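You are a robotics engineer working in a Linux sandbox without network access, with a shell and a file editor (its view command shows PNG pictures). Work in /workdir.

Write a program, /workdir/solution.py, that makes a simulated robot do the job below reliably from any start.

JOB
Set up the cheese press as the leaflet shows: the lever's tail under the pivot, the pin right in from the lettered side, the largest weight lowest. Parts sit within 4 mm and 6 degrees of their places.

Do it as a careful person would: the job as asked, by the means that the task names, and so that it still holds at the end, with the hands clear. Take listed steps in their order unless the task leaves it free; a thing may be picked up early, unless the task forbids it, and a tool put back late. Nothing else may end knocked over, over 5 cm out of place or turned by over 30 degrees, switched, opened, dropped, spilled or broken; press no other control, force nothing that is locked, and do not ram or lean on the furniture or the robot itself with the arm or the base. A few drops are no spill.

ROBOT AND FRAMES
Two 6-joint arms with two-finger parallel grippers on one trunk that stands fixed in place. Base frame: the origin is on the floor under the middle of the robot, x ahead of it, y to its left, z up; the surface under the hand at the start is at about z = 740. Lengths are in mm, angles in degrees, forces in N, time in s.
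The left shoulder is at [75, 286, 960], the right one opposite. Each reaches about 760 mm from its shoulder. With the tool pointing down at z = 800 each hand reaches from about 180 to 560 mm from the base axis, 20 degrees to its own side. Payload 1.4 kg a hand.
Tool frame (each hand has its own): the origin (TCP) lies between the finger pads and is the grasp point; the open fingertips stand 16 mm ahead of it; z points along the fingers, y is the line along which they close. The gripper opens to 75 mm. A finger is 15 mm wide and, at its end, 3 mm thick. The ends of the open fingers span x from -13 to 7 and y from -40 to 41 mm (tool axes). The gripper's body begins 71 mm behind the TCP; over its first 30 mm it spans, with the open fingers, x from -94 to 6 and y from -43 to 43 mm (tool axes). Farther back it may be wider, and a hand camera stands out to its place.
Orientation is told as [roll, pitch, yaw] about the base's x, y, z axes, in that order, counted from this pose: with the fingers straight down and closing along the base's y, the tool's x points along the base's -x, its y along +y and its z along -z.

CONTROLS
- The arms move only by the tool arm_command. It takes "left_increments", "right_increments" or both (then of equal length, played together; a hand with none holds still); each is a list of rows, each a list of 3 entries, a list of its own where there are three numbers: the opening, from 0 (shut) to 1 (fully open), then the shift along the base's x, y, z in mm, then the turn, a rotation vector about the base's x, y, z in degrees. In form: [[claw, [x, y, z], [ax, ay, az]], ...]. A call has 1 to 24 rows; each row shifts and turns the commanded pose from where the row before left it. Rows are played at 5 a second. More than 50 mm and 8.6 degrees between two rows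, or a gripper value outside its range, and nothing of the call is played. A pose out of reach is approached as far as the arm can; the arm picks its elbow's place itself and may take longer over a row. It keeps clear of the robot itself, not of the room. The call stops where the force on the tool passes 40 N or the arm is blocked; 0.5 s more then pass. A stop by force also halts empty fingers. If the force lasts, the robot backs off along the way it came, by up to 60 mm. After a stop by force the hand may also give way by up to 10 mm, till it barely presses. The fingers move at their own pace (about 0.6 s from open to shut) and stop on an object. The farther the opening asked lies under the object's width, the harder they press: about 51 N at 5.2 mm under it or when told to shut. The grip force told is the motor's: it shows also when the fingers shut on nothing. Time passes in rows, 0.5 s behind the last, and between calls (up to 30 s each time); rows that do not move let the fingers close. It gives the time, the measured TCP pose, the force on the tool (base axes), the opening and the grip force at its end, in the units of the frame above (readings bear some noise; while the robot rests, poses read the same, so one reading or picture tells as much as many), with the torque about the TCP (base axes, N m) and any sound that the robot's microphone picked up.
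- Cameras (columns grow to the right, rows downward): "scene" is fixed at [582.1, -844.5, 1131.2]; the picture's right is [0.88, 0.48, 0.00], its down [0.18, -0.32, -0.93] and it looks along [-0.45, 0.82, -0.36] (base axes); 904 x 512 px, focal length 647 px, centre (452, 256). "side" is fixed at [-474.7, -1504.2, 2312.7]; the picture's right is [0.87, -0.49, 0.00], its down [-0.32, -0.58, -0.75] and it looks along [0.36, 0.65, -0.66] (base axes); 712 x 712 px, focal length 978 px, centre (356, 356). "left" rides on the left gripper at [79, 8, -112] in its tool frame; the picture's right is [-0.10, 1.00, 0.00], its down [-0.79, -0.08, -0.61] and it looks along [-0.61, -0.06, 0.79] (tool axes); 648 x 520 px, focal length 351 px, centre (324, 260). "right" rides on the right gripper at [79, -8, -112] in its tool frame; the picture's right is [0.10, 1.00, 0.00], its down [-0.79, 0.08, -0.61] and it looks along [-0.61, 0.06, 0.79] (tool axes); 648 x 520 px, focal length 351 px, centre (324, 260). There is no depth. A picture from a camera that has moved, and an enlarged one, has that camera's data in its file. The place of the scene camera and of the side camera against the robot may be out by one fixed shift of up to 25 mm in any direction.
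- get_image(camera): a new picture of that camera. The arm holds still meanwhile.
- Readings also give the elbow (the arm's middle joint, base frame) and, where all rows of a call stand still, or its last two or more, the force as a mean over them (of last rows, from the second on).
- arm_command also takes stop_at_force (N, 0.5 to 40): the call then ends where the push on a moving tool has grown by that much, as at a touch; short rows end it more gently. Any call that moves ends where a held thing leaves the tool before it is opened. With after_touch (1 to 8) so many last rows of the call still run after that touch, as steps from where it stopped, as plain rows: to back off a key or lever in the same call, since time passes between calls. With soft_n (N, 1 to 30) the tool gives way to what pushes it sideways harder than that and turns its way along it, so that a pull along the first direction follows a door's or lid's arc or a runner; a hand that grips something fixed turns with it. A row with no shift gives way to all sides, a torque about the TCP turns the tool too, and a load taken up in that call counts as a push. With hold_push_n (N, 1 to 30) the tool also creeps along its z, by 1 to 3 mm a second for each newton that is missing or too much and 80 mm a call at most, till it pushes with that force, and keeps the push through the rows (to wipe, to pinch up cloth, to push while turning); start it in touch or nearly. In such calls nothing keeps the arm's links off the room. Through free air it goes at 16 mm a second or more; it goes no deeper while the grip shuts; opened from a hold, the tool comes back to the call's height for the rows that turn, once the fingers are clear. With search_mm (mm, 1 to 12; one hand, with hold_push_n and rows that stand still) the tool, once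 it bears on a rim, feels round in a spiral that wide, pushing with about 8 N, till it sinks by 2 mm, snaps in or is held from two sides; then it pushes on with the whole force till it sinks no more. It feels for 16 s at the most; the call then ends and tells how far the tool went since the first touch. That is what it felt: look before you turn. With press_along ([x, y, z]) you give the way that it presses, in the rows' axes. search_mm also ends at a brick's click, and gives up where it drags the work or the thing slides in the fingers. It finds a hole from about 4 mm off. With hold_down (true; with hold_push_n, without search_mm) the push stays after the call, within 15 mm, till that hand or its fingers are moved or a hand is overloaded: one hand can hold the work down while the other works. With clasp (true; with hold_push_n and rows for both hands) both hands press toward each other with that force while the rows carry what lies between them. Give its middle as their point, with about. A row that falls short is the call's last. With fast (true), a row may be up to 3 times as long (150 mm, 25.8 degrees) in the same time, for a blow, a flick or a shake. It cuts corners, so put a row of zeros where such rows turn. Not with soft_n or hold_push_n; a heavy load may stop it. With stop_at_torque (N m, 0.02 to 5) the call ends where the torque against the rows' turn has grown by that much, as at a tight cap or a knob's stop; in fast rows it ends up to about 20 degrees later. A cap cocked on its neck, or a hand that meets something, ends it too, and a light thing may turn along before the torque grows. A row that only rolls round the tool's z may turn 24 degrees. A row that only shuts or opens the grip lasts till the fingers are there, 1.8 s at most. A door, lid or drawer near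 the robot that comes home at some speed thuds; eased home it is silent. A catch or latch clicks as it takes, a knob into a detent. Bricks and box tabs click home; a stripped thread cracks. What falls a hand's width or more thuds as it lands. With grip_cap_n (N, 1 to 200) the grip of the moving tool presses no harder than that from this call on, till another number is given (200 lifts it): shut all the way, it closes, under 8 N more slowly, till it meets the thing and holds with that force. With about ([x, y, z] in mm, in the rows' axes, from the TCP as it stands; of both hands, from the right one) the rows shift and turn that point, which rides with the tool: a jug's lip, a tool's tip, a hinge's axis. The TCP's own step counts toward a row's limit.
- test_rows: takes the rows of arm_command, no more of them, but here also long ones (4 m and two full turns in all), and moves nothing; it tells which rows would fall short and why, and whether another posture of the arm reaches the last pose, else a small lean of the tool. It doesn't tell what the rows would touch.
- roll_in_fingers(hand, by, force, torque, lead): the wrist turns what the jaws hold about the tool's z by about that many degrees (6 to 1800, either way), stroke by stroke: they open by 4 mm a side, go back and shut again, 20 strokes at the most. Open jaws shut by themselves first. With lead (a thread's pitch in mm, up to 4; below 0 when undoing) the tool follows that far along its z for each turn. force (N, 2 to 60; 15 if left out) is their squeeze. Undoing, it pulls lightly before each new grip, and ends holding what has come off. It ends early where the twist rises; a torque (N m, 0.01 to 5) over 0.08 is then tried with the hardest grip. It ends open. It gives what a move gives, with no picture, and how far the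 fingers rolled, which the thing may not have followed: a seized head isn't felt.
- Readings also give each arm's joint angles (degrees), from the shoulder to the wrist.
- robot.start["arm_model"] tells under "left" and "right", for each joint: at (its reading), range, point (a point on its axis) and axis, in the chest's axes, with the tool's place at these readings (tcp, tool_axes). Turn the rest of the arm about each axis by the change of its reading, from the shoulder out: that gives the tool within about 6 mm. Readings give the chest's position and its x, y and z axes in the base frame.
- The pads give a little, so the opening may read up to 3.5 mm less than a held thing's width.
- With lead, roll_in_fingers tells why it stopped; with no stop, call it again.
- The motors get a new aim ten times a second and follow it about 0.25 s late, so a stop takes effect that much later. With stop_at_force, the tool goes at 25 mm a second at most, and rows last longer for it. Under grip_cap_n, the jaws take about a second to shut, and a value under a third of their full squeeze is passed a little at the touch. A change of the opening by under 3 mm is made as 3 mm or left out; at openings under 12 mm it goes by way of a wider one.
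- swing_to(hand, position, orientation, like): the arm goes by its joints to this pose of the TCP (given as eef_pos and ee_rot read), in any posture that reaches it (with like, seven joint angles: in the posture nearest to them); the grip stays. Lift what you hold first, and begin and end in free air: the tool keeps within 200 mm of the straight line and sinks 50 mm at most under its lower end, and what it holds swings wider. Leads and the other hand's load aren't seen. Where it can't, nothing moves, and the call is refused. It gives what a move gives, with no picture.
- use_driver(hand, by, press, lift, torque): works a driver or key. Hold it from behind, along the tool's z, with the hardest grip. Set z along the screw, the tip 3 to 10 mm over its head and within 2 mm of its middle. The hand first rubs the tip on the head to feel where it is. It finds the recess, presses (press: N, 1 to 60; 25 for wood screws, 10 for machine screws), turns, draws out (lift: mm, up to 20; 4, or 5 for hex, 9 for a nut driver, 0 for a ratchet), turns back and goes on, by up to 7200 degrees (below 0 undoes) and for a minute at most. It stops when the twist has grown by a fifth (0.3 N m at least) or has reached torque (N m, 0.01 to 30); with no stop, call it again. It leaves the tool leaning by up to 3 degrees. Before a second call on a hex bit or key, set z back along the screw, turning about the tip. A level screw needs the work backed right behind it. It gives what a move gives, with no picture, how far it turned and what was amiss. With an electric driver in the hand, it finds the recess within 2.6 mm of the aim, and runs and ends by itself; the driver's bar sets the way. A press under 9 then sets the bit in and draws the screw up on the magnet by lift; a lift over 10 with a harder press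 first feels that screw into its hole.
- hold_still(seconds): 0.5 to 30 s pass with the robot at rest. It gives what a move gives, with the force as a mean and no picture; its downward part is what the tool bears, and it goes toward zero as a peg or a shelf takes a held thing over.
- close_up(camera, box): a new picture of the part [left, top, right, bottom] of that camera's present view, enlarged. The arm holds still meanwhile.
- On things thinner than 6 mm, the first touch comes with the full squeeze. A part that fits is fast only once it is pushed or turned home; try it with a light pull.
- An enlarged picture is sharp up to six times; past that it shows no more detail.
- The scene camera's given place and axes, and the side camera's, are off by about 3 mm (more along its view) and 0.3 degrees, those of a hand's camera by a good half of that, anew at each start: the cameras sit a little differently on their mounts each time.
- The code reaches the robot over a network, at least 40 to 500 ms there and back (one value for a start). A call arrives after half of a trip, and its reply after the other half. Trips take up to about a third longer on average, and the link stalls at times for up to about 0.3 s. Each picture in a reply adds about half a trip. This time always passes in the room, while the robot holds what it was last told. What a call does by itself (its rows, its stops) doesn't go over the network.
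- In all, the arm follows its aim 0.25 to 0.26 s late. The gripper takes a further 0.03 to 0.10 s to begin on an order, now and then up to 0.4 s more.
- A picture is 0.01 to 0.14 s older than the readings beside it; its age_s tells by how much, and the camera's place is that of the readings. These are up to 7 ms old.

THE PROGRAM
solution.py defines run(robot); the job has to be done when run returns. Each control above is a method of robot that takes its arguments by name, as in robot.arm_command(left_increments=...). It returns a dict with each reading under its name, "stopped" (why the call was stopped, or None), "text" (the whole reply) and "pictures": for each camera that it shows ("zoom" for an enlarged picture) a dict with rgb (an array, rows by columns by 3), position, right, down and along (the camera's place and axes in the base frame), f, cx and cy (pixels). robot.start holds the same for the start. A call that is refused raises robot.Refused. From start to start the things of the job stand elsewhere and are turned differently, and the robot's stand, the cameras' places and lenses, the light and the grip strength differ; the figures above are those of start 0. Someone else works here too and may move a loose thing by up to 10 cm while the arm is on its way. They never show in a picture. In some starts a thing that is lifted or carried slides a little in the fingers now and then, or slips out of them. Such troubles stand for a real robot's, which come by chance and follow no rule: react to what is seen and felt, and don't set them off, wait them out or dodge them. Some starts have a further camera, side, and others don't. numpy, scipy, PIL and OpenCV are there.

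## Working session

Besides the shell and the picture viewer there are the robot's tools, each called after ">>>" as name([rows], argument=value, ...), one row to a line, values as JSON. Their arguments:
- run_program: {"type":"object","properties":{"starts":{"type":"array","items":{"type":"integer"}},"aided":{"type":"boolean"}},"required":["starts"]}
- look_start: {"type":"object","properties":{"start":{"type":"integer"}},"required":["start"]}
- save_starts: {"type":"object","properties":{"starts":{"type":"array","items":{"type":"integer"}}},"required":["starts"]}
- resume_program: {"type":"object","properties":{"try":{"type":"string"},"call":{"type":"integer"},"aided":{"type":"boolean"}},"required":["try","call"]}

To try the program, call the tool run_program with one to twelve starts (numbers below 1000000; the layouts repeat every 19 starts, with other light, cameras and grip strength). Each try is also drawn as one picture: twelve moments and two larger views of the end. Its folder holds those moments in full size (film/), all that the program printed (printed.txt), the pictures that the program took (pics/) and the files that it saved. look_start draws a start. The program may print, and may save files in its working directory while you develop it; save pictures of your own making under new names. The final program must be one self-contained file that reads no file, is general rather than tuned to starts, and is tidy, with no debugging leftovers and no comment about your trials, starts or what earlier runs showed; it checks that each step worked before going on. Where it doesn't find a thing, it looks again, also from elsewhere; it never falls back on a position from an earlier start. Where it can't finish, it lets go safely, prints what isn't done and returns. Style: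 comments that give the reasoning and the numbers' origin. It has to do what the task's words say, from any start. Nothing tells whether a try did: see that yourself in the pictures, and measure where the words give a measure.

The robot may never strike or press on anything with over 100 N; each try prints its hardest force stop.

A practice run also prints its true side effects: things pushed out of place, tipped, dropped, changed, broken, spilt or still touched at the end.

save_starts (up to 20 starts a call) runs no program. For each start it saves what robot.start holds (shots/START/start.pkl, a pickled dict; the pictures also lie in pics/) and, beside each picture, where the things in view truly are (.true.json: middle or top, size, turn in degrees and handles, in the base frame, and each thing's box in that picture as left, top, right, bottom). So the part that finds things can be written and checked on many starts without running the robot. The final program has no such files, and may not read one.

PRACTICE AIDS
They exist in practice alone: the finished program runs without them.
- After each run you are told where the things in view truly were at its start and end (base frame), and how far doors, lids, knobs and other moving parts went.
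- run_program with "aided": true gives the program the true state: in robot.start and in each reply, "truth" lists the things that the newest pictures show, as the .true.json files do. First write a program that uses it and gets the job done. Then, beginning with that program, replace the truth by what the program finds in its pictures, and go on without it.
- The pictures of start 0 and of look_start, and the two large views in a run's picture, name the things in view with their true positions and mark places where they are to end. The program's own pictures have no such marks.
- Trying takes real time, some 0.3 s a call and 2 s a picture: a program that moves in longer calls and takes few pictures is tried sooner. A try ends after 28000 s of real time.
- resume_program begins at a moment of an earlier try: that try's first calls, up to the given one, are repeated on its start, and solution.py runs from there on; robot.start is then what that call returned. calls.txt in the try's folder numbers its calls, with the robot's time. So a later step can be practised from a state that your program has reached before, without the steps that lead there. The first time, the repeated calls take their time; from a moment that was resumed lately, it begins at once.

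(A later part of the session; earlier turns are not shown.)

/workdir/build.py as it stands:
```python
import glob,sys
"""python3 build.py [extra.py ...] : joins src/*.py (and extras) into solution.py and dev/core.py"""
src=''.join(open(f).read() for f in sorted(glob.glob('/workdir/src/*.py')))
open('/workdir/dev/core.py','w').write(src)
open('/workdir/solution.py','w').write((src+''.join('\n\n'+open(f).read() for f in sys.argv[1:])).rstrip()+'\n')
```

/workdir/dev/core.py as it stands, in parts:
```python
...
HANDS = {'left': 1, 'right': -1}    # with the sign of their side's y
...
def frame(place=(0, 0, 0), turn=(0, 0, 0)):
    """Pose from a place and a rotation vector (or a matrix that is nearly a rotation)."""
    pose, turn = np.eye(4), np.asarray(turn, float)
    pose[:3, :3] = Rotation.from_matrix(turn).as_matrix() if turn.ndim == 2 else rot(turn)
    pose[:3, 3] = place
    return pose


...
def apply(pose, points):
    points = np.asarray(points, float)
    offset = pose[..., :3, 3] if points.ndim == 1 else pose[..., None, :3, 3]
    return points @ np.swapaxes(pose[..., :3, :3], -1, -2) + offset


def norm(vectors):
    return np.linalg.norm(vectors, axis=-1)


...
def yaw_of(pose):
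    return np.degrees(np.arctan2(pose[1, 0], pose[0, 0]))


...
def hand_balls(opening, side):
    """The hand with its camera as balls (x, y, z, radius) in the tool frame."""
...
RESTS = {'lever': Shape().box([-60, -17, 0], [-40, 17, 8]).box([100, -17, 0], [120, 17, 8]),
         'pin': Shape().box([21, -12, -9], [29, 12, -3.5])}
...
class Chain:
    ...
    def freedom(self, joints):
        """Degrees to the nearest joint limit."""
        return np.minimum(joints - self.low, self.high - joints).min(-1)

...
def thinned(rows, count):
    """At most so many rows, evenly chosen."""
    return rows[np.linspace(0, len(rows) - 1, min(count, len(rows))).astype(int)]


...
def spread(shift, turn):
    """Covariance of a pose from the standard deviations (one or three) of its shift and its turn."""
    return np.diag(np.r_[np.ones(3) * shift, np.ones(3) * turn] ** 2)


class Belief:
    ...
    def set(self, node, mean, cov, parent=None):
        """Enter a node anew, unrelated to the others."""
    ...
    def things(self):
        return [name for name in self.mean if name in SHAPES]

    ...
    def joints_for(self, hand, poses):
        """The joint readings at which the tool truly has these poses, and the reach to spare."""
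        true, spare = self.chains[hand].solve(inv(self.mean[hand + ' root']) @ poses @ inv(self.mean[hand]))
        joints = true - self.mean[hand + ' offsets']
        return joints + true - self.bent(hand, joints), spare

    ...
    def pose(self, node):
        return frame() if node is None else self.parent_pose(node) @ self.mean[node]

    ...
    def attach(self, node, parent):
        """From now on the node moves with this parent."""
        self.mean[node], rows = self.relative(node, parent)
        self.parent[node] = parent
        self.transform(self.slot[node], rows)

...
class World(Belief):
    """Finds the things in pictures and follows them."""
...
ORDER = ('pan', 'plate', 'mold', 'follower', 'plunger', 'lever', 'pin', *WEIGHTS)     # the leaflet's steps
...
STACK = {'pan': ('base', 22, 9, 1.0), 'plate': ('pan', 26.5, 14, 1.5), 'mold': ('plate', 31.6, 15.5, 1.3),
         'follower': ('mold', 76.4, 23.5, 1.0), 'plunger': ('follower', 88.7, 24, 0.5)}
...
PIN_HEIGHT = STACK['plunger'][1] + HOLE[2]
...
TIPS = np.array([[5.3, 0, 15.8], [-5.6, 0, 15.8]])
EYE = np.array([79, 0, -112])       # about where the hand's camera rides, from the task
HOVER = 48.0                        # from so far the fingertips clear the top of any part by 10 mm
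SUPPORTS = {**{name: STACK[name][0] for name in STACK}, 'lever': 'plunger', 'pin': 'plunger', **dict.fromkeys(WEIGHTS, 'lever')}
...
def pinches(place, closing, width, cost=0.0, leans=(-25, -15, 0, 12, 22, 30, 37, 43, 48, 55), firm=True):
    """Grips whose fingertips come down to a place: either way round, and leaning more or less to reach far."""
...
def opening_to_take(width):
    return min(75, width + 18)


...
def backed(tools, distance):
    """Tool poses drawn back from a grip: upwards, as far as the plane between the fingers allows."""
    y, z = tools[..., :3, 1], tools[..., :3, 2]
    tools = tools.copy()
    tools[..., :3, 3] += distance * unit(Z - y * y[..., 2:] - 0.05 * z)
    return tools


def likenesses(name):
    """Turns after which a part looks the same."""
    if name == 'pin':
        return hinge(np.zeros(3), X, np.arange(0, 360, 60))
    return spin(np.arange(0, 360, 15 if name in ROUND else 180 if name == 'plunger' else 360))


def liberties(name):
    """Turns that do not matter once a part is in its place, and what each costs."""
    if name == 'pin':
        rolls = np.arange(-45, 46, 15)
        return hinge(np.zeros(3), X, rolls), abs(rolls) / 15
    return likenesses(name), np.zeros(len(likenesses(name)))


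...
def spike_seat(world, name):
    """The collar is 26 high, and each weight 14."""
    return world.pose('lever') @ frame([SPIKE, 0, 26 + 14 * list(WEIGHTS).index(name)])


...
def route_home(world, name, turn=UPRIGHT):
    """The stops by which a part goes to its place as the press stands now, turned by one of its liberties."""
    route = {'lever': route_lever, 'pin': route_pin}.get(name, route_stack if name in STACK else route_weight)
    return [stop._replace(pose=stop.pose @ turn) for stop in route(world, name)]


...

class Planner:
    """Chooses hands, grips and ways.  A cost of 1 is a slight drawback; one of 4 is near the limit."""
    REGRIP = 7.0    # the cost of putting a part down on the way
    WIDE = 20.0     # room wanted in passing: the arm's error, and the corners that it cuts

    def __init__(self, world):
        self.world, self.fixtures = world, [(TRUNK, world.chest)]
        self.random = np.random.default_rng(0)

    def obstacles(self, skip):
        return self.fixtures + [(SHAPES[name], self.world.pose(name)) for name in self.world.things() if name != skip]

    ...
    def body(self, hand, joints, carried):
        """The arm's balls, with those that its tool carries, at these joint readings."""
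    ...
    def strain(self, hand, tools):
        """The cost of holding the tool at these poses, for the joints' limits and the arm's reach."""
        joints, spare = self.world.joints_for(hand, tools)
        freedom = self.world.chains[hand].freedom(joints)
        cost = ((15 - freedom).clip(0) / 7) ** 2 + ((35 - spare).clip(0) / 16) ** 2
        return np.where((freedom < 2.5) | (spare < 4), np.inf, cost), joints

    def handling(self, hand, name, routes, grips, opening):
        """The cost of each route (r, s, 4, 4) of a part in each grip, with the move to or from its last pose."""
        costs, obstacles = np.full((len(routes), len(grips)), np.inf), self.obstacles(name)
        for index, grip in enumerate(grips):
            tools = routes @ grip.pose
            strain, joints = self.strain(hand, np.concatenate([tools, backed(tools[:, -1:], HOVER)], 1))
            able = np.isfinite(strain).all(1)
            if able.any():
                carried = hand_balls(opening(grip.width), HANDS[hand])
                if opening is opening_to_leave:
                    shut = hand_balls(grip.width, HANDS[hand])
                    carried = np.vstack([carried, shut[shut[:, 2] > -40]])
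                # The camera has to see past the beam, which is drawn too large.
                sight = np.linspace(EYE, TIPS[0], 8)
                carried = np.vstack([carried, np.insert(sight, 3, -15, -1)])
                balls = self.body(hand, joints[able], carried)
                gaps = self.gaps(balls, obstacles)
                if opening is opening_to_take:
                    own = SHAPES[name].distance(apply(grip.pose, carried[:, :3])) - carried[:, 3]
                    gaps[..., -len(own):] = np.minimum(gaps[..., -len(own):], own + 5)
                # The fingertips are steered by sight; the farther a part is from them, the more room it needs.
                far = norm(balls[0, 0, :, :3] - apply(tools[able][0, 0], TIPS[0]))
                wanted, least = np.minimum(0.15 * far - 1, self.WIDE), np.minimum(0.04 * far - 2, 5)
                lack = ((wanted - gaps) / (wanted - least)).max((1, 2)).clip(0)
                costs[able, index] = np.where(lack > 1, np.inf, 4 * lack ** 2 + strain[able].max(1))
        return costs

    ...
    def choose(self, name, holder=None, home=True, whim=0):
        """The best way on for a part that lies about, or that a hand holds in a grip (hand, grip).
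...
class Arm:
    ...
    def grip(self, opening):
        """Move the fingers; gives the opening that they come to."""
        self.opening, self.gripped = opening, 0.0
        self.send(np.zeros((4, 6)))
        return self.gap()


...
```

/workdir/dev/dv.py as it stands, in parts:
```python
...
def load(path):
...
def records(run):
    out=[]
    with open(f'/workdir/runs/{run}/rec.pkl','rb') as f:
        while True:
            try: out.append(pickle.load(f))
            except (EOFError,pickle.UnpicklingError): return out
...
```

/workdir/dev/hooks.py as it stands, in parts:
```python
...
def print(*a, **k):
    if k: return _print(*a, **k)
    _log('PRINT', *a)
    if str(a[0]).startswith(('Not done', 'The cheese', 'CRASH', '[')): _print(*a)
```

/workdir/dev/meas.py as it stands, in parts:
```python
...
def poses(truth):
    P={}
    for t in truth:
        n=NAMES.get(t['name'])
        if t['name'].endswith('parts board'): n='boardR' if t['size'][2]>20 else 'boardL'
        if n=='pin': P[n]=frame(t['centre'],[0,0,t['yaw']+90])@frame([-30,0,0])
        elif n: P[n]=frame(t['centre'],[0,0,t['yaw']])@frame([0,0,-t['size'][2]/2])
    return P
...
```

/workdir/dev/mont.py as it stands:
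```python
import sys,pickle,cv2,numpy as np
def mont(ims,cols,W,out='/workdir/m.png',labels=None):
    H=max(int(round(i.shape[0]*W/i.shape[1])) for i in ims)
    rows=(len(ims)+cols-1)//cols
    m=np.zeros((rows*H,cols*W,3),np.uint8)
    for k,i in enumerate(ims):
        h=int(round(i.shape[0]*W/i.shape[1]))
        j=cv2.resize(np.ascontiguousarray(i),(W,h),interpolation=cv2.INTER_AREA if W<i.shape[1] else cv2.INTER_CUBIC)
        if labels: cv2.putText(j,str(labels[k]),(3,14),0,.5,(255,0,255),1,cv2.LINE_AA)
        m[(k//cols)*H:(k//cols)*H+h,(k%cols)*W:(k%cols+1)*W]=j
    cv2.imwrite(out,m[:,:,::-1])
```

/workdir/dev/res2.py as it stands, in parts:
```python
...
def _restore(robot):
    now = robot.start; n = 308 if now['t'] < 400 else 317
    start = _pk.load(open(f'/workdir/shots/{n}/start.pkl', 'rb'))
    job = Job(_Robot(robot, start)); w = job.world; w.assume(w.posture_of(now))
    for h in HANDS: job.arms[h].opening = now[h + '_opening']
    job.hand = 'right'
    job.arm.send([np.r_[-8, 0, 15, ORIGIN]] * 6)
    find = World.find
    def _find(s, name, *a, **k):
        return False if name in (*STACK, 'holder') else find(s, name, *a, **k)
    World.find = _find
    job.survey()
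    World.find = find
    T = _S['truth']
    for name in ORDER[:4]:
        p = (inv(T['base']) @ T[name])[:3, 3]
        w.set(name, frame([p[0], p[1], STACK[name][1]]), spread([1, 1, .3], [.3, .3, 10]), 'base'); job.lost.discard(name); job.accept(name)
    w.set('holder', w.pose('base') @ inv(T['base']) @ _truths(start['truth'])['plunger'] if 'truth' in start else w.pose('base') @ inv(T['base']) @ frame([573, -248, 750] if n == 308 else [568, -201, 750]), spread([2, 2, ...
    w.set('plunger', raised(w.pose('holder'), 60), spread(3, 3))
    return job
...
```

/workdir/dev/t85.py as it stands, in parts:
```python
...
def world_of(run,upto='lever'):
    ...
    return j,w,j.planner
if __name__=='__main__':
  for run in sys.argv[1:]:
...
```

```bash
cd /workdir/dev; cat > t86.py <<'EOF'
"""t86.py RUN: what binds when the pin is taken"""
from t85 import *
run=sys.argv[1]; j,w,p=world_of(run); name='pin'; hand='right'
names=['trunk']+['rest']*(len(p.fixtures)-1)+[n for n in w.things() if n!=name]
obst=p.obstacles(name)
like=likenesses(name); poses=w.pose(name)@like; pose=poses[poses[:,2,2].argmax()]
for g in pinches([-13,0,-6],Y,20.8,0,(-62,-55,-48,-42,-35,-30,-25,-20,-15,0,12,22,30,37,48,55)):
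    tools=np.array([pose@g.pose]); tools=np.concatenate([tools,backed(tools,HOVER)])
    strain,joints=p.strain(hand,tools)
    label='%s%.0f'%('+' if g.pose[0,0]>0 else '-',np.degrees(np.arcsin(-g.pose[2,0])))
    carried=np.vstack([hand_balls(opening_to_take(g.width),HANDS[hand]),np.insert(np.linspace(EYE,TIPS[0],8),3,-15,-1)])
    balls=p.body(hand,joints,carried)
    far=norm(balls[0,:,:3]-apply(tools[0],TIPS[0])); wanted,least=np.minimum(.15*far-1,20),np.minimum(.04*far-2,5)
    out=[]
    for n,o in [('table',None)]+list(zip(names,obst)):
        gaps=p.gaps(balls,[o] if o else [])
        lack=(wanted-gaps)/(wanted-least); i=np.unravel_index(lack.argmax(),lack.shape)
        if lack.max()>.3: out.append('%s lack %.2f gap %.1f at %s ball %s'%(n,lack.max(),gaps[i],i[0],carried[i[1]-12] if i[1]>=12 else 'arm%d'%i[1]))
    print(label,'strain',strain,'joints',joints[0].round(0),'eye',apply(tools[0],EYE).round(0),'; '.join(out))
print(w.chains[hand].low,w.chains[hand].high)
EOF
OMP_NUM_THREADS=1 python3 t86.py 036_start2014
```

```text
--62 strain [0.  0.3] joints [-22.  66. 102.  71. 111.  -9.] eye [ 246. -412.  887.] table lack 3.75 gap -32.4 at 0 ball [-77.7  28.1 -43.    8.7]; trunk lack 3.75 gap -32.4 at 0 ball [-77.7  28.1 -43.    8.7]; rest lack 3.75 gap -32.4 at 0 ball [-77.7  28.1 -43.    8.7]; rest lack 3.75 gap -32.4 at 0 ball [-77.7  28.1 -43.    8.7]; mold lack 3.75 gap -32.4 at 0 ball [-77.7  28.1 -43.    8.7]; follower lack 3.75 gap -32.4 at 0 ball [-77.7  28.1 -43.    8.7]; pan lack 3.75 gap -32.4 at 0 ball [-77.7  28.1 -43.    8.7]; plate lack 3.75 gap -32.4 at 0 ball [-77.7  28.1 -43.    8.7]; lever lack 3.75 gap -32.4 at 0 ball [-77.7  28.1 -43.    8.7]; base lack 3.75 gap -32.4 at 0 ball [-77.7  28.1 -43.    8.7]; right board lack 3.84 gap -37.7 at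 0 ball arm10; left board lack 3.75 gap -32.4 at 0 ball [-77.7  28.1 -43.    8.7]; leaflet lack 3.75 gap -32.4 at 0 ball [-77.7  28.1 -43.    8.7]; large weight lack 3.75 gap -32.4 at 0 ball [-77.7  28.1 -43.    8.7]; medium weight lack 3.75 gap -32.4 at 0 ball [-77.7  28.1 -43.    8.7]; small weight lack 3.75 gap -32.4 at 0 ball [-77.7  28.1 -43.    8.7]; plunger lack 3.75 gap -32.4 at 0 ball [-77.7  28.1 -43.    8.7]; holder lack 3.75 gap -32.4 at 0 ball [-77.7  28.1 -43.    8.7]
--55 strain [0. 0.] joints [-22.  59. 108.  64. 110. -12.] eye [ 230. -411.  895.] table lack 2.90 gap -21.7 at 0 ball [-77.7  28.1 -43.    8.7]; trunk lack 2.90 gap -21.7 at 0 ball [-77.7  28.1 -43.    8.7]; rest lack 2.90 gap -21.7 at 0 ball [-77.7  28.1 -43.    8.7]; rest lack 2.90 gap -21.7 at 0 ball [-77.7  28.1 -43.    8.7]; mold lack 2.90 gap -21.7 at 0 ball [-77.7  28.1 -43.    8.7]; follower lack 2.90 gap -21.7 at 0 ball [-77.7  28.1 -43.    8.7]; pan lack 2.90 gap -21.7 at 0 ball [-77.7  28.1 -43.    8.7]; plate lack 2.90 gap -21.7 at 0 ball [-77.7  28.1 -43.    8.7]; lever lack 2.90 gap -21.7 at 0 ball [-77.7  28.1 -43.    8.7]; base lack 2.90 gap -21.7 at 0 ball [-77.7  28.1 -43.    8.7]; right board lack 2.90 gap -21.7 at 0 ball [-77.7  28.1 -43.    8.7]; left board lack 2.90 gap -21.7 at 0 ball [-77.7  28.1 -43.    8.7]; leaflet lack 2.90 gap -21.7 at 0 ball [-77.7  28.1 -43.    8.7]; large weight lack 2.90 gap -21.7 at 0 ball [-77.7  28.1 -43.    8.7]; medium weight lack 3.00 gap -25.0 at 0 ball arm10; small weight lack 2.90 gap -21.7 at 0 ball [-77.7  28.1 -43.    8.7]; plunger lack 2.90 gap -21.7 at 0 ball [-77.7  28.1 -43.    8.7]; holder lack 2.90 gap -21.7 at 0 ball [-77.7  28.1 -43.    8.7]
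--48 strain [0. 0.] joints [-23.  52. 114.  58. 109. -14.] eye [ 213. -411.  901.] table lack 2.01 gap -10.5 at 0 ball [-77.7  28.1 -43.    8.7]; trunk lack 2.01 gap -10.5 at 0 ball [-77.7  28.1 -43.    8.7]; rest lack 2.01 gap -10.5 at 0 ball [-77.7  28.1 -43.    8.7]; rest lack 2.01 gap -10.5 at 0 ball [-77.7  28.1 -43.    8.7]; mold lack 2.01 gap -10.5 at 0 ball [-77.7  28.1 -43.    8.7]; follower lack 2.01 gap -10.5 at 0 ball [-77.7  28.1 -43.    8.7]; pan lack 2.01 gap -10.5 at 0 ball [-77.7  28.1 -43.    8.7]; plate lack 2.01 gap -10.5 at 0 ball [-77.7  28.1 -43.    8.7]; lever lack 2.01 gap -10.5 at 0 ball [-77.7  28.1 -43.    8.7]; base lack 2.01 gap -10.5 at 0 ball [-77.7  28.1 -43.    8.7]; right board lack 2.13 gap -13.1 at 0 ball [-85.  -30.4 -55.   11. ]; left board lack 2.01 gap -10.5 at 0 ball [-77.7  28.1 -43.    8.7]; leaflet lack 2.01 gap -10.5 at 0 ball [-77.7  28.1 -43.    8.7]; large weight lack 2.66 gap -23.0 at 0 ball [-90.   0. -80.  18.]; medium weight lack 2.01 gap -10.5 at 0 ball [-77.7  28.1 -43.    8.7]; small weight lack 2.01 gap -10.5 at 0 ball [-77.7  28.1 -43.    8.7]; plunger lack 2.01 gap -10.5 at 0 ball [-77.7  28.1 -43.    8.7]; holder lack 2.01 gap -10.5 at 0 ball [-77.7  28.1 -43.    8.7]
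--42 strain [0. 0.] joints [-23.  46. 119.  52. 107. -17.] eye [ 198. -411.  904.] table lack 1.24 gap -0.8 at 0 ball [-77.7  28.1 -43.    8.7]; trunk lack 1.24 gap -0.8 at 0 ball [-77.7  28.1 -43.    8.7]; rest lack 1.24 gap -0.8 at 0 ball [-77.7  28.1 -43.    8.7]; rest lack 1.24 gap -0.8 at 0 ball [-77.7  28.1 -43.    8.7]; mold lack 1.24 gap -0.8 at 0 ball [-77.7  28.1 -43.    8.7]; follower lack 1.24 gap -0.8 at 0 ball [-77.7  28.1 -43.    8.7]; pan lack 1.24 gap -0.8 at 0 ball [-77.7  28.1 -43.    8.7]; plate lack 1.24 gap -0.8 at 0 ball [-77.7  28.1 -43.    8.7]; lever lack 1.24 gap -0.8 at 0 ball [-77.7  28.1 -43.    8.7]; base lack 1.24 gap -0.8 at 0 ball [-77.7  28.1 -43.    8.7]; right board lack 2.04 gap -10.9 at 0 ball [-77.7  28.1 -43.    8.7]; left board lack 1.24 gap -0.8 at 0 ball [-77.7  28.1 -43.    8.7]; leaflet lack 1.24 gap -0.8 at 0 ball [-77.7  28.1 -43.    8.7]; large weight lack 2.08 gap -13.7 at 0 ball [-90.   0. -80.  18.]; medium weight lack 1.24 gap -0.8 at 0 ball [-77.7  28.1 -43.    8.7]; small weight lack 1.24 gap -0.8 at 0 ball [-77.7  28.1 -43.    8.7]; plunger lack 1.24 gap -0.8 at 0 ball [-77.7  28.1 -43.    8.7]; holder lack 1.24 gap -0.8 at 0 ball [-77.7  28.1 -43.    8.7]
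--35 strain [0. 0.] joints [-24.  39. 125.  46. 106. -20.] eye [ 180. -411.  905.] table lack 0.34 gap 10.5 at 0 ball [-77.7  28.1 -43.    8.7]; trunk lack 0.34 gap 10.5 at 0 ball [-77.7  28.1 -43.    8.7]; rest lack 0.34 gap 10.5 at 0 ball [-77.7  28.1 -43.    8.7]; rest lack 0.34 gap 10.5 at 0 ball [-77.7  28.1 -43.    8.7]; mold lack 0.34 gap 10.5 at 0 ball [-77.7  28.1 -43.    8.7]; follower lack 0.34 gap 10.5 at 0 ball [-77.7  28.1 -43.    8.7]; pan lack 0.34 gap 10.5 at 0 ball [-77.7  28.1 -43.    8.7]; plate lack 0.34 gap 10.5 at 0 ball [-77.7  28.1 -43.    8.7]; lever lack 0.34 gap 10.5 at 0 ball [-77.7  28.1 -43.    8.7]; base lack 0.34 gap 10.5 at 0 ball [-77.7  28.1 -43.    8.7]; right board lack 1.14 gap 0.4 at 0 ball [-77.7  28.1 -43.    8.7]; left board lack 0.34 gap 10.5 at 0 ball [-77.7  28.1 -43.    8.7]; leaflet lack 0.34 gap 10.5 at 0 ball [-77.7  28.1 -43.    8.7]; large weight lack 1.83 gap -9.0 at 0 ball [-85.   30.4 -55.   11. ]; medium weight lack 0.34 gap 10.5 at 0 ball [-77.7  28.1 -43.    8.7]; small weight lack 0.34 gap 10.5 at 0 ball [-77.7  28.1 -43.    8.7]; plunger lack 0.34 gap 10.5 at 0 ball [-77.7  28.1 -43.    8.7]; holder lack 0.34 gap 10.5 at 0 ball [-77.7  28.1 -43.    8.7]
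--30 strain [0. 0.] joints [-25.  35. 130.  42. 104. -22.] eye [ 167. -411.  905.] trunk lack 0.36 gap 14.4 at 0 ball [  89.   -9. -123.   18.]; right board lack 0.50 gap 8.5 at 0 ball [-77.7  28.1 -43.    8.7]; large weight lack 1.56 gap -4.8 at 0 ball [-77.7  28.1 -43.    8.7]
--25 strain [0. 0.] joints [-27.  30. 134.  37. 103. -24.] eye [ 155. -411.  903.] trunk lack 0.52 gap 10.2 at 0 ball [ 68.5   0.  -93.7 -15. ]; right board lack 0.38 gap 1.2 at 0 ball [-5.8 21.  14.2  1.6]; large weight lack 0.95 gap 2.8 at 0 ball [-77.7  28.1 -43.    8.7]
--20 strain [0. 0.] joints [-28.  25. 138.  33. 101. -26.] eye [ 142. -411.  901.] trunk lack 0.95 gap 2.9 at 0 ball [ 57.9   0.  -75.5 -15. ]; right board lack 0.36 gap 1.3 at 0 ball [-5.8 21.  14.2  1.6]; large weight lack 0.33 gap 10.6 at 0 ball [-77.7  28.1 -43.    8.7]
--15 strain [0. 0.] joints [-29.  20. 142.  29.  99. -28.] eye [ 130. -411.  897.] trunk lack 1.63 gap -5.7 at 0 ball [ 57.9   0.  -75.5 -15. ]; right board lack 0.34 gap 1.3 at 0 ball [-5.8 21.  14.2  1.6]
--0 strain [0. 0.] joints [-36.   7. 154.  17.  92. -36.] eye [  96. -411.  879.] trunk lack 3.51 gap -29.5 at 0 ball [ 57.9   0.  -75.5 -15. ]; right board lack 0.31 gap 1.5 at 0 ball [-5.8 21.  14.2  1.6]
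-12 strain [0.1 0. ] joints [-44.  -3. 162.  10.  84. -43.] eye [  73. -412.  861.] trunk lack 4.07 gap -36.4 at 0 ball [ 57.9   0.  -75.5 -15. ]
-22 strain [1.4 0.1] joints [-53.  -9. 168.   5.  74. -50.] eye [  57. -412.  842.] trunk lack 4.97 gap -57.0 at 0 ball [  89.   -9. -123.   18.]
-30 strain [3.  0.6] joints [-61. -11. 172.   2.  66. -58.] eye [  47. -412.  825.] trunk lack 5.70 gap -68.4 at 0 ball [  89.   -9. -123.   18.]
-37 strain [inf 1.1] joints [-70. -10. 174.  -1.  57. -66.] eye [  40. -413.  808.] trunk lack 5.41 gap -49.6 at 0 ball [-10.   0. -80.  18.]
-48 strain [inf 1.6] joints [-85.  -0. 174.  -2.  44. -82.] eye [  34. -413.  781.] trunk lack 6.57 gap -63.1 at 0 ball [-10.   0. -80.  18.]
-55 strain [2.9 1.3] joints [-94.  10. 172.   1.  36. -96.] eye [  33. -414.  763.] table lack 1.06 gap 3.6 at 0 ball [  89.   -9. -123.   18.]; trunk lack 6.37 gap -49.9 at 1 ball [ -1.   30.4 -55.   11. ]; rest lack 1.06 gap 3.6 at 0 ball [  89.   -9. -123.   18.]; rest lack 1.06 gap 3.6 at 0 ball [  89.   -9. -123.   18.]; mold lack 1.06 gap 3.6 at 0 ball [  89.   -9. -123.   18.]; follower lack 1.06 gap 3.6 at 0 ball [  89.   -9. -123.   18.]; pan lack 1.06 gap 3.6 at 0 ball [  89.   -9. -123.   18.]; plate lack 1.06 gap 3.6 at 0 ball [  89.   -9. -123.   18.]; lever lack 1.06 gap 3.6 at 0 ball [  89.   -9. -123.   18.]; base lack 1.06 gap 3.6 at 0 ball [  89.   -9. -123.   18.]; right board lack 1.06 gap 3.6 at 0 ball [  89.   -9. -123.   18.]; left board lack 1.06 gap 3.6 at 0 ball [  89.   -9. -123.   18.]; leaflet lack 1.06 gap 3.6 at 0 ball [  89.   -9. -123.   18.]; large weight lack 1.06 gap 3.6 at 0 ball [  89.   -9. -123.   18.]; medium weight lack 1.06 gap 3.6 at 0 ball [  89.   -9. -123.   18.]; small weight lack 1.06 gap 3.6 at 0 ball [  89.   -9.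 -123.   18.]; plunger lack 1.06 gap 3.6 at 0 ball [  89.   -9. -123.   18.]; holder lack 1.06 gap 3.6 at 0 ball [  89.   -9. -123.   18.]
+-62 strain [0. 0.] joints [-118.   56.  152.   12.   40.   41.] eye [ 108. -411.  886.] table lack 3.88 gap -34.1 at 0 ball [-77.7 -28.1 -43.    8.7]; trunk lack 6.73 gap -65.0 at 1 ball [-10.   0. -80.  18.]; rest lack 3.88 gap -34.1 at 0 ball [-77.7 -28.1 -43.    8.7]; rest lack 3.88 gap -34.1 at 0 ball [-77.7 -28.1 -43.    8.7]; mold lack 3.88 gap -34.1 at 0 ball [-77.7 -28.1 -43.    8.7]; follower lack 3.88 gap -34.1 at 0 ball [-77.7 -28.1 -43.    8.7]; pan lack 3.88 gap -34.1 at 0 ball [-77.7 -28.1 -43.    8.7]; plate lack 3.88 gap -34.1 at 0 ball [-77.7 -28.1 -43.    8.7]; lever lack 3.88 gap -34.1 at 0 ball [-77.7 -28.1 -43.    8.7]; base lack 3.88 gap -34.1 at 0 ball [-77.7 -28.1 -43.    8.7]; right board lack 3.88 gap -34.1 at 0 ball [-77.7 -28.1 -43.    8.7]; left board lack 3.88 gap -34.1 at 0 ball [-77.7 -28.1 -43.    8.7]; leaflet lack 3.88 gap -34.1 at 0 ball [-77.7 -28.1 -43.    8.7]; large weight lack 3.88 gap -34.1 at 0 ball [-77.7 -28.1 -43.    8.7]; medium weight lack 3.88 gap -34.1 at 0 ball [-77.7 -28.1 -43.    8.7]; small weight lack 3.88 gap -34.1 at 0 ball [-77.7 -28.1 -43.    8.7]; plunger lack 3.88 gap -34.1 at 0 ball [-77.7 -28.1 -43.    8.7]; holder lack 3.88 gap -34.1 at 0 ball [-77.7 -28.1 -43.    8.7]
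+-55 strain [0. 0.] joints [-116.   47.  158.    5.   43.   50.] eye [ 124. -411.  894.] table lack 3.04 gap -23.5 at 0 ball [-77.7 -28.1 -43.    8.7]; trunk lack 7.00 gap -58.7 at 1 ball [-22.  -30.4 -55.   11. ]; rest lack 3.04 gap -23.5 at 0 ball [-77.7 -28.1 -43.    8.7]; rest lack 3.04 gap -23.5 at 0 ball [-77.7 -28.1 -43.    8.7]; mold lack 3.04 gap -23.5 at 0 ball [-77.7 -28.1 -43.    8.7]; follower lack 3.04 gap -23.5 at 0 ball [-77.7 -28.1 -43.    8.7]; pan lack 3.04 gap -23.5 at 0 ball [-77.7 -28.1 -43.    8.7]; plate lack 3.04 gap -23.5 at 0 ball [-77.7 -28.1 -43.    8.7]; lever lack 3.04 gap -23.5 at 0 ball [-77.7 -28.1 -43.    8.7]; base lack 3.04 gap -23.5 at 0 ball [-77.7 -28.1 -43.    8.7]; right board lack 3.04 gap -23.5 at 0 ball [-77.7 -28.1 -43.    8.7]; left board lack 3.04 gap -23.5 at 0 ball [-77.7 -28.1 -43.    8.7]; leaflet lack 3.04 gap -23.5 at 0 ball [-77.7 -28.1 -43.    8.7]; large weight lack 3.04 gap -23.5 at 0 ball [-77.7 -28.1 -43.    8.7]; medium weight lack 3.04 gap -23.5 at 0 ball [-77.7 -28.1 -43.    8.7]; small weight lack 3.04 gap -23.5 at 0 ball [-77.7 -28.1 -43.    8.7]; plunger lack 3.04 gap -23.5 at 0 ball [-77.7 -28.1 -43.    8.7]; holder lack 3.04 gap -23.5 at 0 ball [-77.7 -28.1 -43.    8.7]
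+-48 strain [0.2 0.5] joints [-112.   38.  163.   -1.   47.   59.] eye [ 141. -411.  900.] table lack 2.16 gap -12.4 at 0 ball [-77.7 -28.1 -43.    8.7]; trunk lack 6.89 gap -57.5 at 1 ball [-22.  -30.4 -55.   11. ]; rest lack 2.16 gap -12.4 at 0 ball [-77.7 -28.1 -43.    8.7]; rest lack 2.16 gap -12.4 at 0 ball [-77.7 -28.1 -43.    8.7]; mold lack 2.16 gap -12.4 at 0 ball [-77.7 -28.1 -43.    8.7]; follower lack 2.16 gap -12.4 at 0 ball [-77.7 -28.1 -43.    8.7]; pan lack 2.16 gap -12.4 at 0 ball [-77.7 -28.1 -43.    8.7]; plate lack 2.16 gap -12.4 at 0 ball [-77.7 -28.1 -43.    8.7]; lever lack 2.16 gap -12.4 at 0 ball [-77.7 -28.1 -43.    8.7]; base lack 2.16 gap -12.4 at 0 ball [-77.7 -28.1 -43.    8.7]; right board lack 2.16 gap -12.4 at 0 ball [-77.7 -28.1 -43.    8.7]; left board lack 2.16 gap -12.4 at 0 ball [-77.7 -28.1 -43.    8.7]; leaflet lack 2.16 gap -12.4 at 0 ball [-77.7 -28.1 -43.    8.7]; large weight lack 2.16 gap -12.4 at 0 ball [-77.7 -28.1 -43.    8.7]; medium weight lack 2.16 gap -12.4 at 0 ball [-77.7 -28.1 -43.    8.7]; small weight lack 2.16 gap -12.4 at 0 ball [-77.7 -28.1 -43.    8.7]; plunger lack 2.16 gap -12.4 at 0 ball [-77.7 -28.1 -43.    8.7]; holder lack 2.16 gap -12.4 at 0 ball [-77.7 -28.1 -43.    8.7]
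+-42 strain [1.1 1.1] joints [-108.   30.  167.   -5.   51.   67.] eye [ 156. -411.  903.] table lack 1.39 gap -2.7 at 0 ball [-77.7 -28.1 -43.    8.7]; trunk lack 6.57 gap -50.2 at 1 ball [-30.8 -28.1 -43.    8.7]; rest lack 1.39 gap -2.7 at 0 ball [-77.7 -28.1 -43.    8.7]; rest lack 1.39 gap -2.7 at 0 ball [-77.7 -28.1 -43.    8.7]; mold lack 1.39 gap -2.7 at 0 ball [-77.7 -28.1 -43.    8.7]; follower lack 1.39 gap -2.7 at 0 ball [-77.7 -28.1 -43.    8.7]; pan lack 1.39 gap -2.7 at 0 ball [-77.7 -28.1 -43.    8.7]; plate lack 1.39 gap -2.7 at 0 ball [-77.7 -28.1 -43.    8.7]; lever lack 1.39 gap -2.7 at 0 ball [-77.7 -28.1 -43.    8.7]; base lack 1.39 gap -2.7 at 0 ball [-77.7 -28.1 -43.    8.7]; right board lack 1.39 gap -2.7 at 0 ball [-77.7 -28.1 -43.    8.7]; left board lack 1.39 gap -2.7 at 0 ball [-77.7 -28.1 -43.    8.7]; leaflet lack 1.39 gap -2.7 at 0 ball [-77.7 -28.1 -43.    8.7]; large weight lack 1.39 gap -2.7 at 0 ball [-77.7 -28.1 -43.    8.7]; medium weight lack 1.39 gap -2.7 at 0 ball [-77.7 -28.1 -43.    8.7]; small weight lack 1.39 gap -2.7 at 0 ball [-77.7 -28.1 -43.    8.7]; plunger lack 1.39 gap -2.7 at 0 ball [-77.7 -28.1 -43.    8.7]; holder lack 1.39 gap -2.7 at 0 ball [-77.7 -28.1 -43.    8.7]
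+-35 strain [2.4 1.6] joints [-101.   20.  171.   -6.   57.   76.] eye [ 174. -411.  905.] table lack 0.49 gap 8.6 at 0 ball [-77.7 -28.1 -43.    8.7]; trunk lack 6.88 gap -63.0 at 1 ball [-43.  -30.4 -55.   11. ]; rest lack 0.49 gap 8.6 at 0 ball [-77.7 -28.1 -43.    8.7]; rest lack 0.49 gap 8.6 at 0 ball [-77.7 -28.1 -43.    8.7]; mold lack 0.49 gap 8.6 at 0 ball [-77.7 -28.1 -43.    8.7]; follower lack 0.49 gap 8.6 at 0 ball [-77.7 -28.1 -43.    8.7]; pan lack 0.49 gap 8.6 at 0 ball [-77.7 -28.1 -43.    8.7]; plate lack 0.49 gap 8.6 at 0 ball [-77.7 -28.1 -43.    8.7]; lever lack 0.49 gap 8.6 at 0 ball [-77.7 -28.1 -43.    8.7]; base lack 0.49 gap 8.6 at 0 ball [-77.7 -28.1 -43.    8.7]; right board lack 0.49 gap 8.6 at 0 ball [-77.7 -28.1 -43.    8.7]; left board lack 0.49 gap 8.6 at 0 ball [-77.7 -28.1 -43.    8.7]; leaflet lack 0.49 gap 8.6 at 0 ball [-77.7 -28.1 -43.    8.7]; large weight lack 0.49 gap 8.6 at 0 ball [-77.7 -28.1 -43.    8.7]; medium weight lack 0.49 gap 8.6 at 0 ball [-77.7 -28.1 -43.    8.7]; small weight lack 0.49 gap 8.6 at 0 ball [-77.7 -28.1 -43.    8.7]; plunger lack 0.49 gap 8.6 at 0 ball [-77.7 -28.1 -43.    8.7]; holder lack 0.49 gap 8.6 at 0 ball [-77.7 -28.1 -43.    8.7]
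+-30 strain [inf 1.8] joints [-96.  13. 173.  -5.  61.  83.] eye [ 187. -411.  905.] trunk lack 6.86 gap -58.2 at 1 ball [-46.4 -28.1 -43.    8.7]; right board lack 0.42 gap 1.1 at 0 ball [ -5.8 -21.   14.2   1.6]
+-25 strain [inf 1.7] joints [-90.   7. 173.  -3.  66.  90.] eye [ 199. -411.  904.] trunk lack 6.63 gap -55.8 at 1 ball [-46.4 -28.1 -43.    8.7]; right board lack 0.40 gap 1.1 at 0 ball [ -5.8 -21.   14.2   1.6]
+-20 strain [inf 1.4] joints [-84.   1. 174.   1.  71.  97.] eye [ 212. -411.  901.] trunk lack 6.57 gap -61.3 at 1 ball [-62.1 -28.1 -43.    8.7]; right board lack 0.38 gap 1.2 at 0 ball [ -5.8 -21.   14.2   1.6]
+-15 strain [inf  1.] joints [-77.  -3. 173.   5.  77. 104.] eye [ 224. -411.  898.] trunk lack 6.24 gap -49.7 at 1 ball [-51.2 -26.2 -33.    6.8]; right board lack 0.36 gap 1.3 at 0 ball [ -5.8 -21.   14.2   1.6]
+-0 strain [inf inf] joints [-58.  -6. 167.  16.  92. 122.] eye [ 258. -412.  881.] trunk lack 5.56 gap -54.4 at 0 ball [-64.  -30.4 -55.   11. ]; right board lack 0.33 gap 1.4 at 0 ball [ -5.8 -21.   14.2   1.6]
+12 strain [inf inf] joints [-46.   0. 159.  27. 101. 135.] eye [ 282. -412.  863.] trunk lack 5.62 gap -56.1 at 0 ball [-77.7 -28.1 -43.    8.7]
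+22 strain [inf inf] joints [-39.   8. 152.  36. 106. 144.] eye [ 298. -413.  844.] trunk lack 4.65 gap -43.8 at 0 ball [-77.7 -28.1 -43.    8.7]
+30 strain [inf inf] joints [-34.  15. 145.  43. 108. 150.] eye [ 308. -413.  827.] trunk lack 3.78 gap -32.8 at 0 ball [-77.7  28.1 -43.    8.7]
+37 strain [inf inf] joints [-31.  22. 139.  49. 110. 155.] eye [ 315. -413.  811.] trunk lack 2.96 gap -22.5 at 0 ball [-77.7  28.1 -43.    8.7]
+48 strain [inf inf] joints [-28.  33. 130.  60. 112. 162.] eye [ 322. -414.  784.] trunk lack 1.60 gap -5.4 at 0 ball [-77.7  28.1 -43.    8.7]; medium weight lack 1.17 gap 1.8 at 0 ball [  89.   -9. -123.   18.]
+55 strain [inf inf] joints [-26.  40. 124.  67. 113. 166.] eye [ 324. -414.  766.] table lack 0.87 gap 6.5 at 0 ball [  89.   -9. -123.   18.]; trunk lack 0.87 gap 6.5 at 0 ball [  89.   -9. -123.   18.]; rest lack 0.87 gap 6.5 at 0 ball [  89.   -9. -123.   18.]; rest lack 0.87 gap 6.5 at 0 ball [  89.   -9. -123.   18.]; mold lack 0.87 gap 6.5 at 0 ball [  89.   -9. -123.   18.]; follower lack 0.87 gap 6.5 at 0 ball [  89.   -9. -123.   18.]; pan lack 0.87 gap 6.5 at 0 ball [  89.   -9. -123.   18.]; plate lack 0.87 gap 6.5 at 0 ball [  89.   -9. -123.   18.]; lever lack 0.87 gap 6.5 at 0 ball [  89.   -9. -123.   18.]; base lack 0.87 gap 6.5 at 0 ball [  89.   -9. -123.   18.]; right board lack 1.51 gap -3.4 at 0 ball [  89.   -9. -123.   18.]; left board lack 0.87 gap 6.5 at 0 ball [  89.   -9. -123.   18.]; leaflet lack 0.87 gap 6.5 at 0 ball [  89.   -9. -123.   18.]; large weight lack 0.87 gap 6.5 at 0 ball [  89.   -9. -123.   18.]; medium weight lack 2.44 gap -17.8 at 0 ball [  89.   -9. -123.   18.]; small weight lack 0.87 gap 6.5 at 0 ball [  89.   -9. -123.   18.]; plunger lack 0.87 gap 6.5 at 0 ball [  89.   -9. -123.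   18.]; holder lack 0.87 gap 6.5 at 0 ball [  89.   -9. -123.   18.]
[-148.  -88.    2.  -88.    2. -118.] [173. 118. 175.  88. 178. 118.]
```

```bash
cd /workdir; ls runs/*/rec.pkl | sed 's/runs\///; s/\/rec.pkl//' | tr '\n' ' '; echo; cat dev/surveys.txt | tr '\n' ' '; echo; ls /tmp/sv_* | sed 's/.*sv_//' | tr '\n' ' '
```

```text
018_start9 019_start9 021_start8 025_start100 025_start101 025_start102 025_start103 025_start104 025_start105 025_start106 025_start107 025_start108 025_start109 025_start110 025_start111 030_start308 031_start308 032_start308 033_start317 036_start0 036_start1007 036_start2014 036_start209 036_start3002 036_start3021 036_start304 036_start3040 
023_start0 023_start1 023_start10 023_start12 023_start13 023_start14 023_start15 023_start16 023_start17 023_start2 023_start4 023_start7 024_start22 024_start24 024_start25 024_start27 024_start28 024_start30 024_start31 024_start37 025_start100 025_start101 025_start102 025_start103 025_start104 025_start105 025_start106 025_start107 025_start108 025_start109 025_start110 025_start111  021_start3 021_start5 021_start6 022_start8 021_start11 
021_start11.pkl 021_start3.pkl 021_start5.pkl 021_start6.pkl 022_start8.pkl 023_start0.pkl 023_start1.pkl 023_start10.pkl 023_start12.pkl 023_start13.pkl 023_start14.pkl 023_start15.pkl 023_start16.pkl 023_start17.pkl 023_start2.pkl 023_start4.pkl 023_start7.pkl 024_start22.pkl 024_start24.pkl 024_start25.pkl 024_start27.pkl 024_start28.pkl 024_start30.pkl 024_start31.pkl 024_start37.pkl 025_start100.pkl 025_start101.pkl 025_start102.pkl 025_start103.pkl 025_start104.pkl 025_start105.pkl 025_start106.pkl 025_start107.pkl 025_start108.pkl 025_start109.pkl 025_start110.pkl 025_start111.pkl 026_start211.pkl 036_start0.pkl 036_start1007.pkl 036_start2014.pkl 036_start209.pkl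 036_start3002.pkl 036_start3021.pkl 036_start304.pkl 036_start3040.pkl 
```

```bash
cd /workdir; mkdir -p dev/sv; cp /tmp/sv_*.pkl dev/sv/; python3 build.py >/dev/null; cmp solution.py final_v14.py && echo same; cd dev; cat > t87.py <<'EOF'
"""t87.py RUN...: every part's plan in a survey, with the usual and with tightened limits"""
from dv import *
import core,inspect,textwrap,os
np.set_printoptions(suppress=True,precision=1,linewidth=200)
def tightened():
    src=inspect.getsource(Planner).replace('class Planner','class Tight').replace('lack > 1,','lack > 0.72,').replace('freedom < 2.5','freedom < 5').replace('spare < 4','spare < 10')
    ns=dict(vars(core)); exec(src,ns); return ns['Tight']
def world_of(run):
    n=int(run.split('start')[1])%19
    w=World(pickle.load(open(f'/workdir/shots/{n}/start.pkl','rb')))
    w.mean,w.parent,w.slot,w.cov,w.posture=pickle.load(open(f'/workdir/dev/sv/sv_{run}.pkl','rb'))
    return w
def place(w,name):
    if name in STACK: w.set(name,w.pose('base')@frame([1,0,STACK[name][1]]),spread(.3,.3))
    elif name=='lever': w.set(name,w.pose('base')@frame([.7,0,PIN_HEIGHT-12]),spread(.3,.3))
    elif name=='pin': w.set(name,w.pose('base')@frame([.7,-17,PIN_HEIGHT],90*Z),spread(.3,.3))
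    else: w.set(name,spike_seat(w,name),spread(.3,.3))
    w.attach(name,SUPPORTS[name])
def show(q): return '%s%s%.1f/%.0f'%(q.hand[0],'' if q.home else 'R',q.cost,np.degrees(np.arcsin(-q.grip.pose[2,0])))
if __name__=='__main__':
  Tight=tightened()
  for run in sys.argv[1:]:
    w=world_of(run); P=[Planner(w),Tight(w)]; out=[]
    for p in P: p.fixtures+=[(shape,w.pose(name)) for name,shape in RESTS.items() if name in w.mean]
    for name in ORDER:
        r=[]
        for p in P:
            try: r.append(show(p.choose(name)))
            except Failure: r.append('FAIL')
        if r[0]!=r[1] or 'R' in r[0]: out.append(name[:3]+' '+(r[0] if r[0]==r[1] else '>'.join(r)))
        place(w,name)
    print(int(run.split('start')[1])%19,'; '.join(out),flush=True)
EOF
ls ../shots | tr '\n' ' '; export OMP_NUM_THREADS=1
echo "036_start2014 023_start1 023_start2 021_start3 023_start4 025_start100 025_start101 025_start102 025_start103 025_start104" > LA; echo "025_start105 025_start106 025_start107 025_start108 025_start109 025_start110 025_start111 023_start17 024_start37" > LB
(python3 t87.py $(cat LA) > /tmp/a.txt 2>&1 &  python3 t87.py $(cat LB) > /tmp/b.txt 2>&1; wait); cat /tmp/a.txt /tmp/b.txt
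```

```text
same
0 1 10 11 12 13 14 15 16 17 18 2 3 308 317 4 5 6 7 8 9 0 lev l6.9/30>lR11.9/22; pin rR12.3/-25>FAIL
1 
2 lev lR9.4/-0
3 lev lR9.5/12
4 plu r6.4/30>FAIL; lev lR9.2/-0; pin rR9.7/12
5 lev l6.3/30>lR16.3/37
6 lev lR7.8/-0; pin rR8.1/-0
7 pin rR10.4/-15>FAIL
8 pin rR9.5/-15
9 pin rR9.5/-0
10 lar r4.9/55>rR9.4/12; med r5.0/55>rR8.5/12; sma r5.1/55>rR8.3/22
11 lev lR8.7/12; pin rR7.6/-15
12 lev lR14.1/-0>lR18.7/-0
13 lev l7.9/30>lR12.7/30
14 lev l4.7/30>lR9.5/22; pin rR8.1/-15
15 lev lR10.3/-0
16 lev l6.1/30>lR10.1/30
17 pin rR9.3/-15
18 pin rR8.4/-15
```

```bash
cd /workdir/dev; cat > t88.py <<'EOF'
"""t88.py RUN part lean,lean..: what binds when the part is taken / brought home (short)"""
from t87 import *
def binding(p,hand,name,tools,g,opening):
    w=p.world; names=['trunk']+['rest']*(len(p.fixtures)-1)+[n for n in w.things() if n!=name]
    tools=np.concatenate([tools,backed(tools[-1:],HOVER)]); joints,spare=w.joints_for(hand,tools); free=w.chains[hand].freedom(joints)
    carried=np.vstack([hand_balls(opening(g.width),HANDS[hand]),np.insert(np.linspace(EYE,TIPS[0],8),3,-15,-1)])
    balls=p.body(hand,joints,carried); far=norm(balls[0,:,:3]-apply(tools[0],TIPS[0])); wanted,least=np.minimum(.15*far-1,20),np.minimum(.04*far-2,5)
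    L=[]
    for n,o in [('table',None)]+list(zip(names,p.obstacles(name))):
        gaps=p.gaps(balls,[o] if o else []); lack=(wanted-gaps)/(wanted-least); i=np.unravel_index(lack.argmax(),lack.shape)
        L.append((lack.max(),n,gaps[i],carried[i[1]-12,:3].round() if i[1]>=12 else 'arm%d'%i[1]))
    L=sorted([l for l in L if l[1]=='table' or l[0]!=L[0][0]],key=lambda l:-l[0])
    bad=L[0][0]+max(0,2.5-free.min())+max(0,4-spare.min())
    return bad,'free %.0f spare %.0f '%(free.min(),spare.min())+'; '.join('%s %.2f gap %.1f %s'%(l[1],l[0],l[2],l[3]) for l in L[:2] if l[0]>.3)
if __name__=='__main__':
    run,name=sys.argv[1],sys.argv[2].replace('_',' '); leans=[float(x) for x in sys.argv[3].split(',')]
    w=world_of(run); p=Planner(w); p.fixtures+=[(shape,w.pose(n)) for n,shape in RESTS.items() if n in w.mean]
    for n in ORDER[:ORDER.index(name)]: place(w,n)
    print(name,w.pose(name)[:3,3],round(yaw_of(w.pose(name))),'base',w.pose('base')[:3,3],round(yaw_of(w.pose('base'))))
    kinds={'pin':[([-13,0,-6],Y,20.8)],'plunger':[([0,0,48],Y,34),([0,0,40],X,28)]}[name]
    turns=liberties(name)[0]; routes=thinned(np.array([s.pose for s in route_home(w,name)]),4)@turns[:,None]
    for kind in kinds:
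      for g in pinches(*kind,0,leans):
        label='%s %s%.0f'%('XY'[int(kind[1][1])],'+' if g.pose[0,0]+g.pose[1,0]>0 else '-',np.degrees(np.arcsin(-g.pose[2,0])))
        t=min((binding(p,h,name,(w.pose(name)@l@g.pose)[None],g,opening_to_take)+(h[0],) for h in HANDS for l in likenesses(name)),key=lambda r:r[0])
        if t[0]<1.5:
            e=binding(p,'right' if t[2]=='r' else 'left',name,routes[0]@g.pose,g,opening_to_leave) if name!='pin' else None
            if e: e=min((binding(p,'right' if t[2]=='r' else 'left',name,r@g.pose,g,opening_to_leave) for r in routes),key=lambda r:r[0])
            print(label,t[2],'TAKE',t[1],'| HOME '+e[1] if e else '')
EOF
export OMP_NUM_THREADS=1; python3 t88.py 025_start102 pin -30,-25,-22,-19,-15,-10,-5,0; python3 t88.py 023_start4 plunger 0,12,22,26,30,34,37,43,48,55
```

```text
pin [ 241.7 -414.9  759.3] 0 base [354.7 -15.7 740.2] -91
Y --30 r TAKE free 30 spare 190 large weight 1.45 gap -3.5 [-78.  28. -43.]; right board 0.33 gap 10.7 [-78.  28. -43.] 
Y --25 r TAKE free 34 spare 205 large weight 0.83 gap 4.4 [-78.  28. -43.] 
Y --22 r TAKE free 37 spare 214 large weight 0.45 gap 9.1 [-78.  28. -43.] 
Y --19 r TAKE free 40 spare 223  
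Y --15 r TAKE free 43 spare 235 trunk 0.81 gap 7.5 [  89.   -9. -123.] 
Y --10 r TAKE free 40 spare 251 trunk 1.30 gap -0.2 [  89.   -9. -123.] 
plunger [ 571.7 -246.3  750.4] 90 base [486.6 -53.5 739.8] 176
X +12 r TAKE free 13 spare 4  | HOME free -8 spare -6 trunk 0.42 gap 13.7 arm0
X +22 r TAKE free 40 spare 47 trunk 0.80 gap 8.0 arm0 | HOME free 10 spare 15 trunk 0.70 gap 9.5 arm0
X +26 r TAKE free 49 spare 65 trunk 0.83 gap 7.6 arm0 | HOME free 15 spare 24 trunk 0.74 gap 8.9 arm0
X +30 r TAKE free 57 spare 83 trunk 0.83 gap 7.6 arm0 | HOME free 20 spare 32 trunk 0.76 gap 8.6 arm0
X +34 r TAKE free 64 spare 100 trunk 0.82 gap 7.7 arm0 | HOME free 24 spare 41 trunk 0.76 gap 8.5 arm0
X +37 r TAKE free 70 spare 113 trunk 0.81 gap 7.9 arm0 | HOME free 27 spare 48 trunk 0.76 gap 8.6 arm0
X +43 r TAKE free 72 spare 139 trunk 0.77 gap 8.5 arm0 | HOME free 34 spare 61 trunk 0.74 gap 8.8 arm0
X +48 r TAKE free 66 spare 160 trunk 0.74 gap 8.9 arm0 | HOME free 39 spare 72 trunk 0.73 gap 9.1 arm0
X +55 r TAKE free 58 spare 187 trunk 0.73 gap 9.0 arm0 | HOME free 38 spare 87 trunk 0.71 gap 9.3 arm0
X -12 r TAKE free 13 spare 4  | HOME free -8 spare -6 trunk 0.42 gap 13.7 arm0
X -22 r TAKE free 40 spare 47 trunk 0.80 gap 8.0 arm0 | HOME free 10 spare 15 trunk 0.70 gap 9.5 arm0
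X -26 r TAKE free 49 spare 65 trunk 0.83 gap 7.6 arm0 | HOME free 15 spare 24 trunk 0.74 gap 8.9 arm0
X -30 r TAKE free 57 spare 83 trunk 0.83 gap 7.6 arm0 | HOME free 20 spare 32 trunk 0.76 gap 8.6 arm0
X -34 r TAKE free 64 spare 100 trunk 0.82 gap 7.7 arm0 | HOME free 24 spare 41 trunk 0.76 gap 8.5 arm0
X -37 r TAKE free 70 spare 113 trunk 0.81 gap 7.9 arm0 | HOME free 27 spare 48 trunk 0.76 gap 8.6 arm0
X -43 r TAKE free 72 spare 139 trunk 0.77 gap 8.5 arm0 | HOME free 34 spare 61 trunk 0.74 gap 8.8 arm0
X -48 r TAKE free 66 spare 160 trunk 0.74 gap 8.9 arm0 | HOME free 39 spare 72 trunk 0.73 gap 9.1 arm0
X -55 r TAKE free 58 spare 187 trunk 0.73 gap 9.0 arm0 | HOME free 38 spare 87 trunk 0.71 gap 9.3 arm0
```

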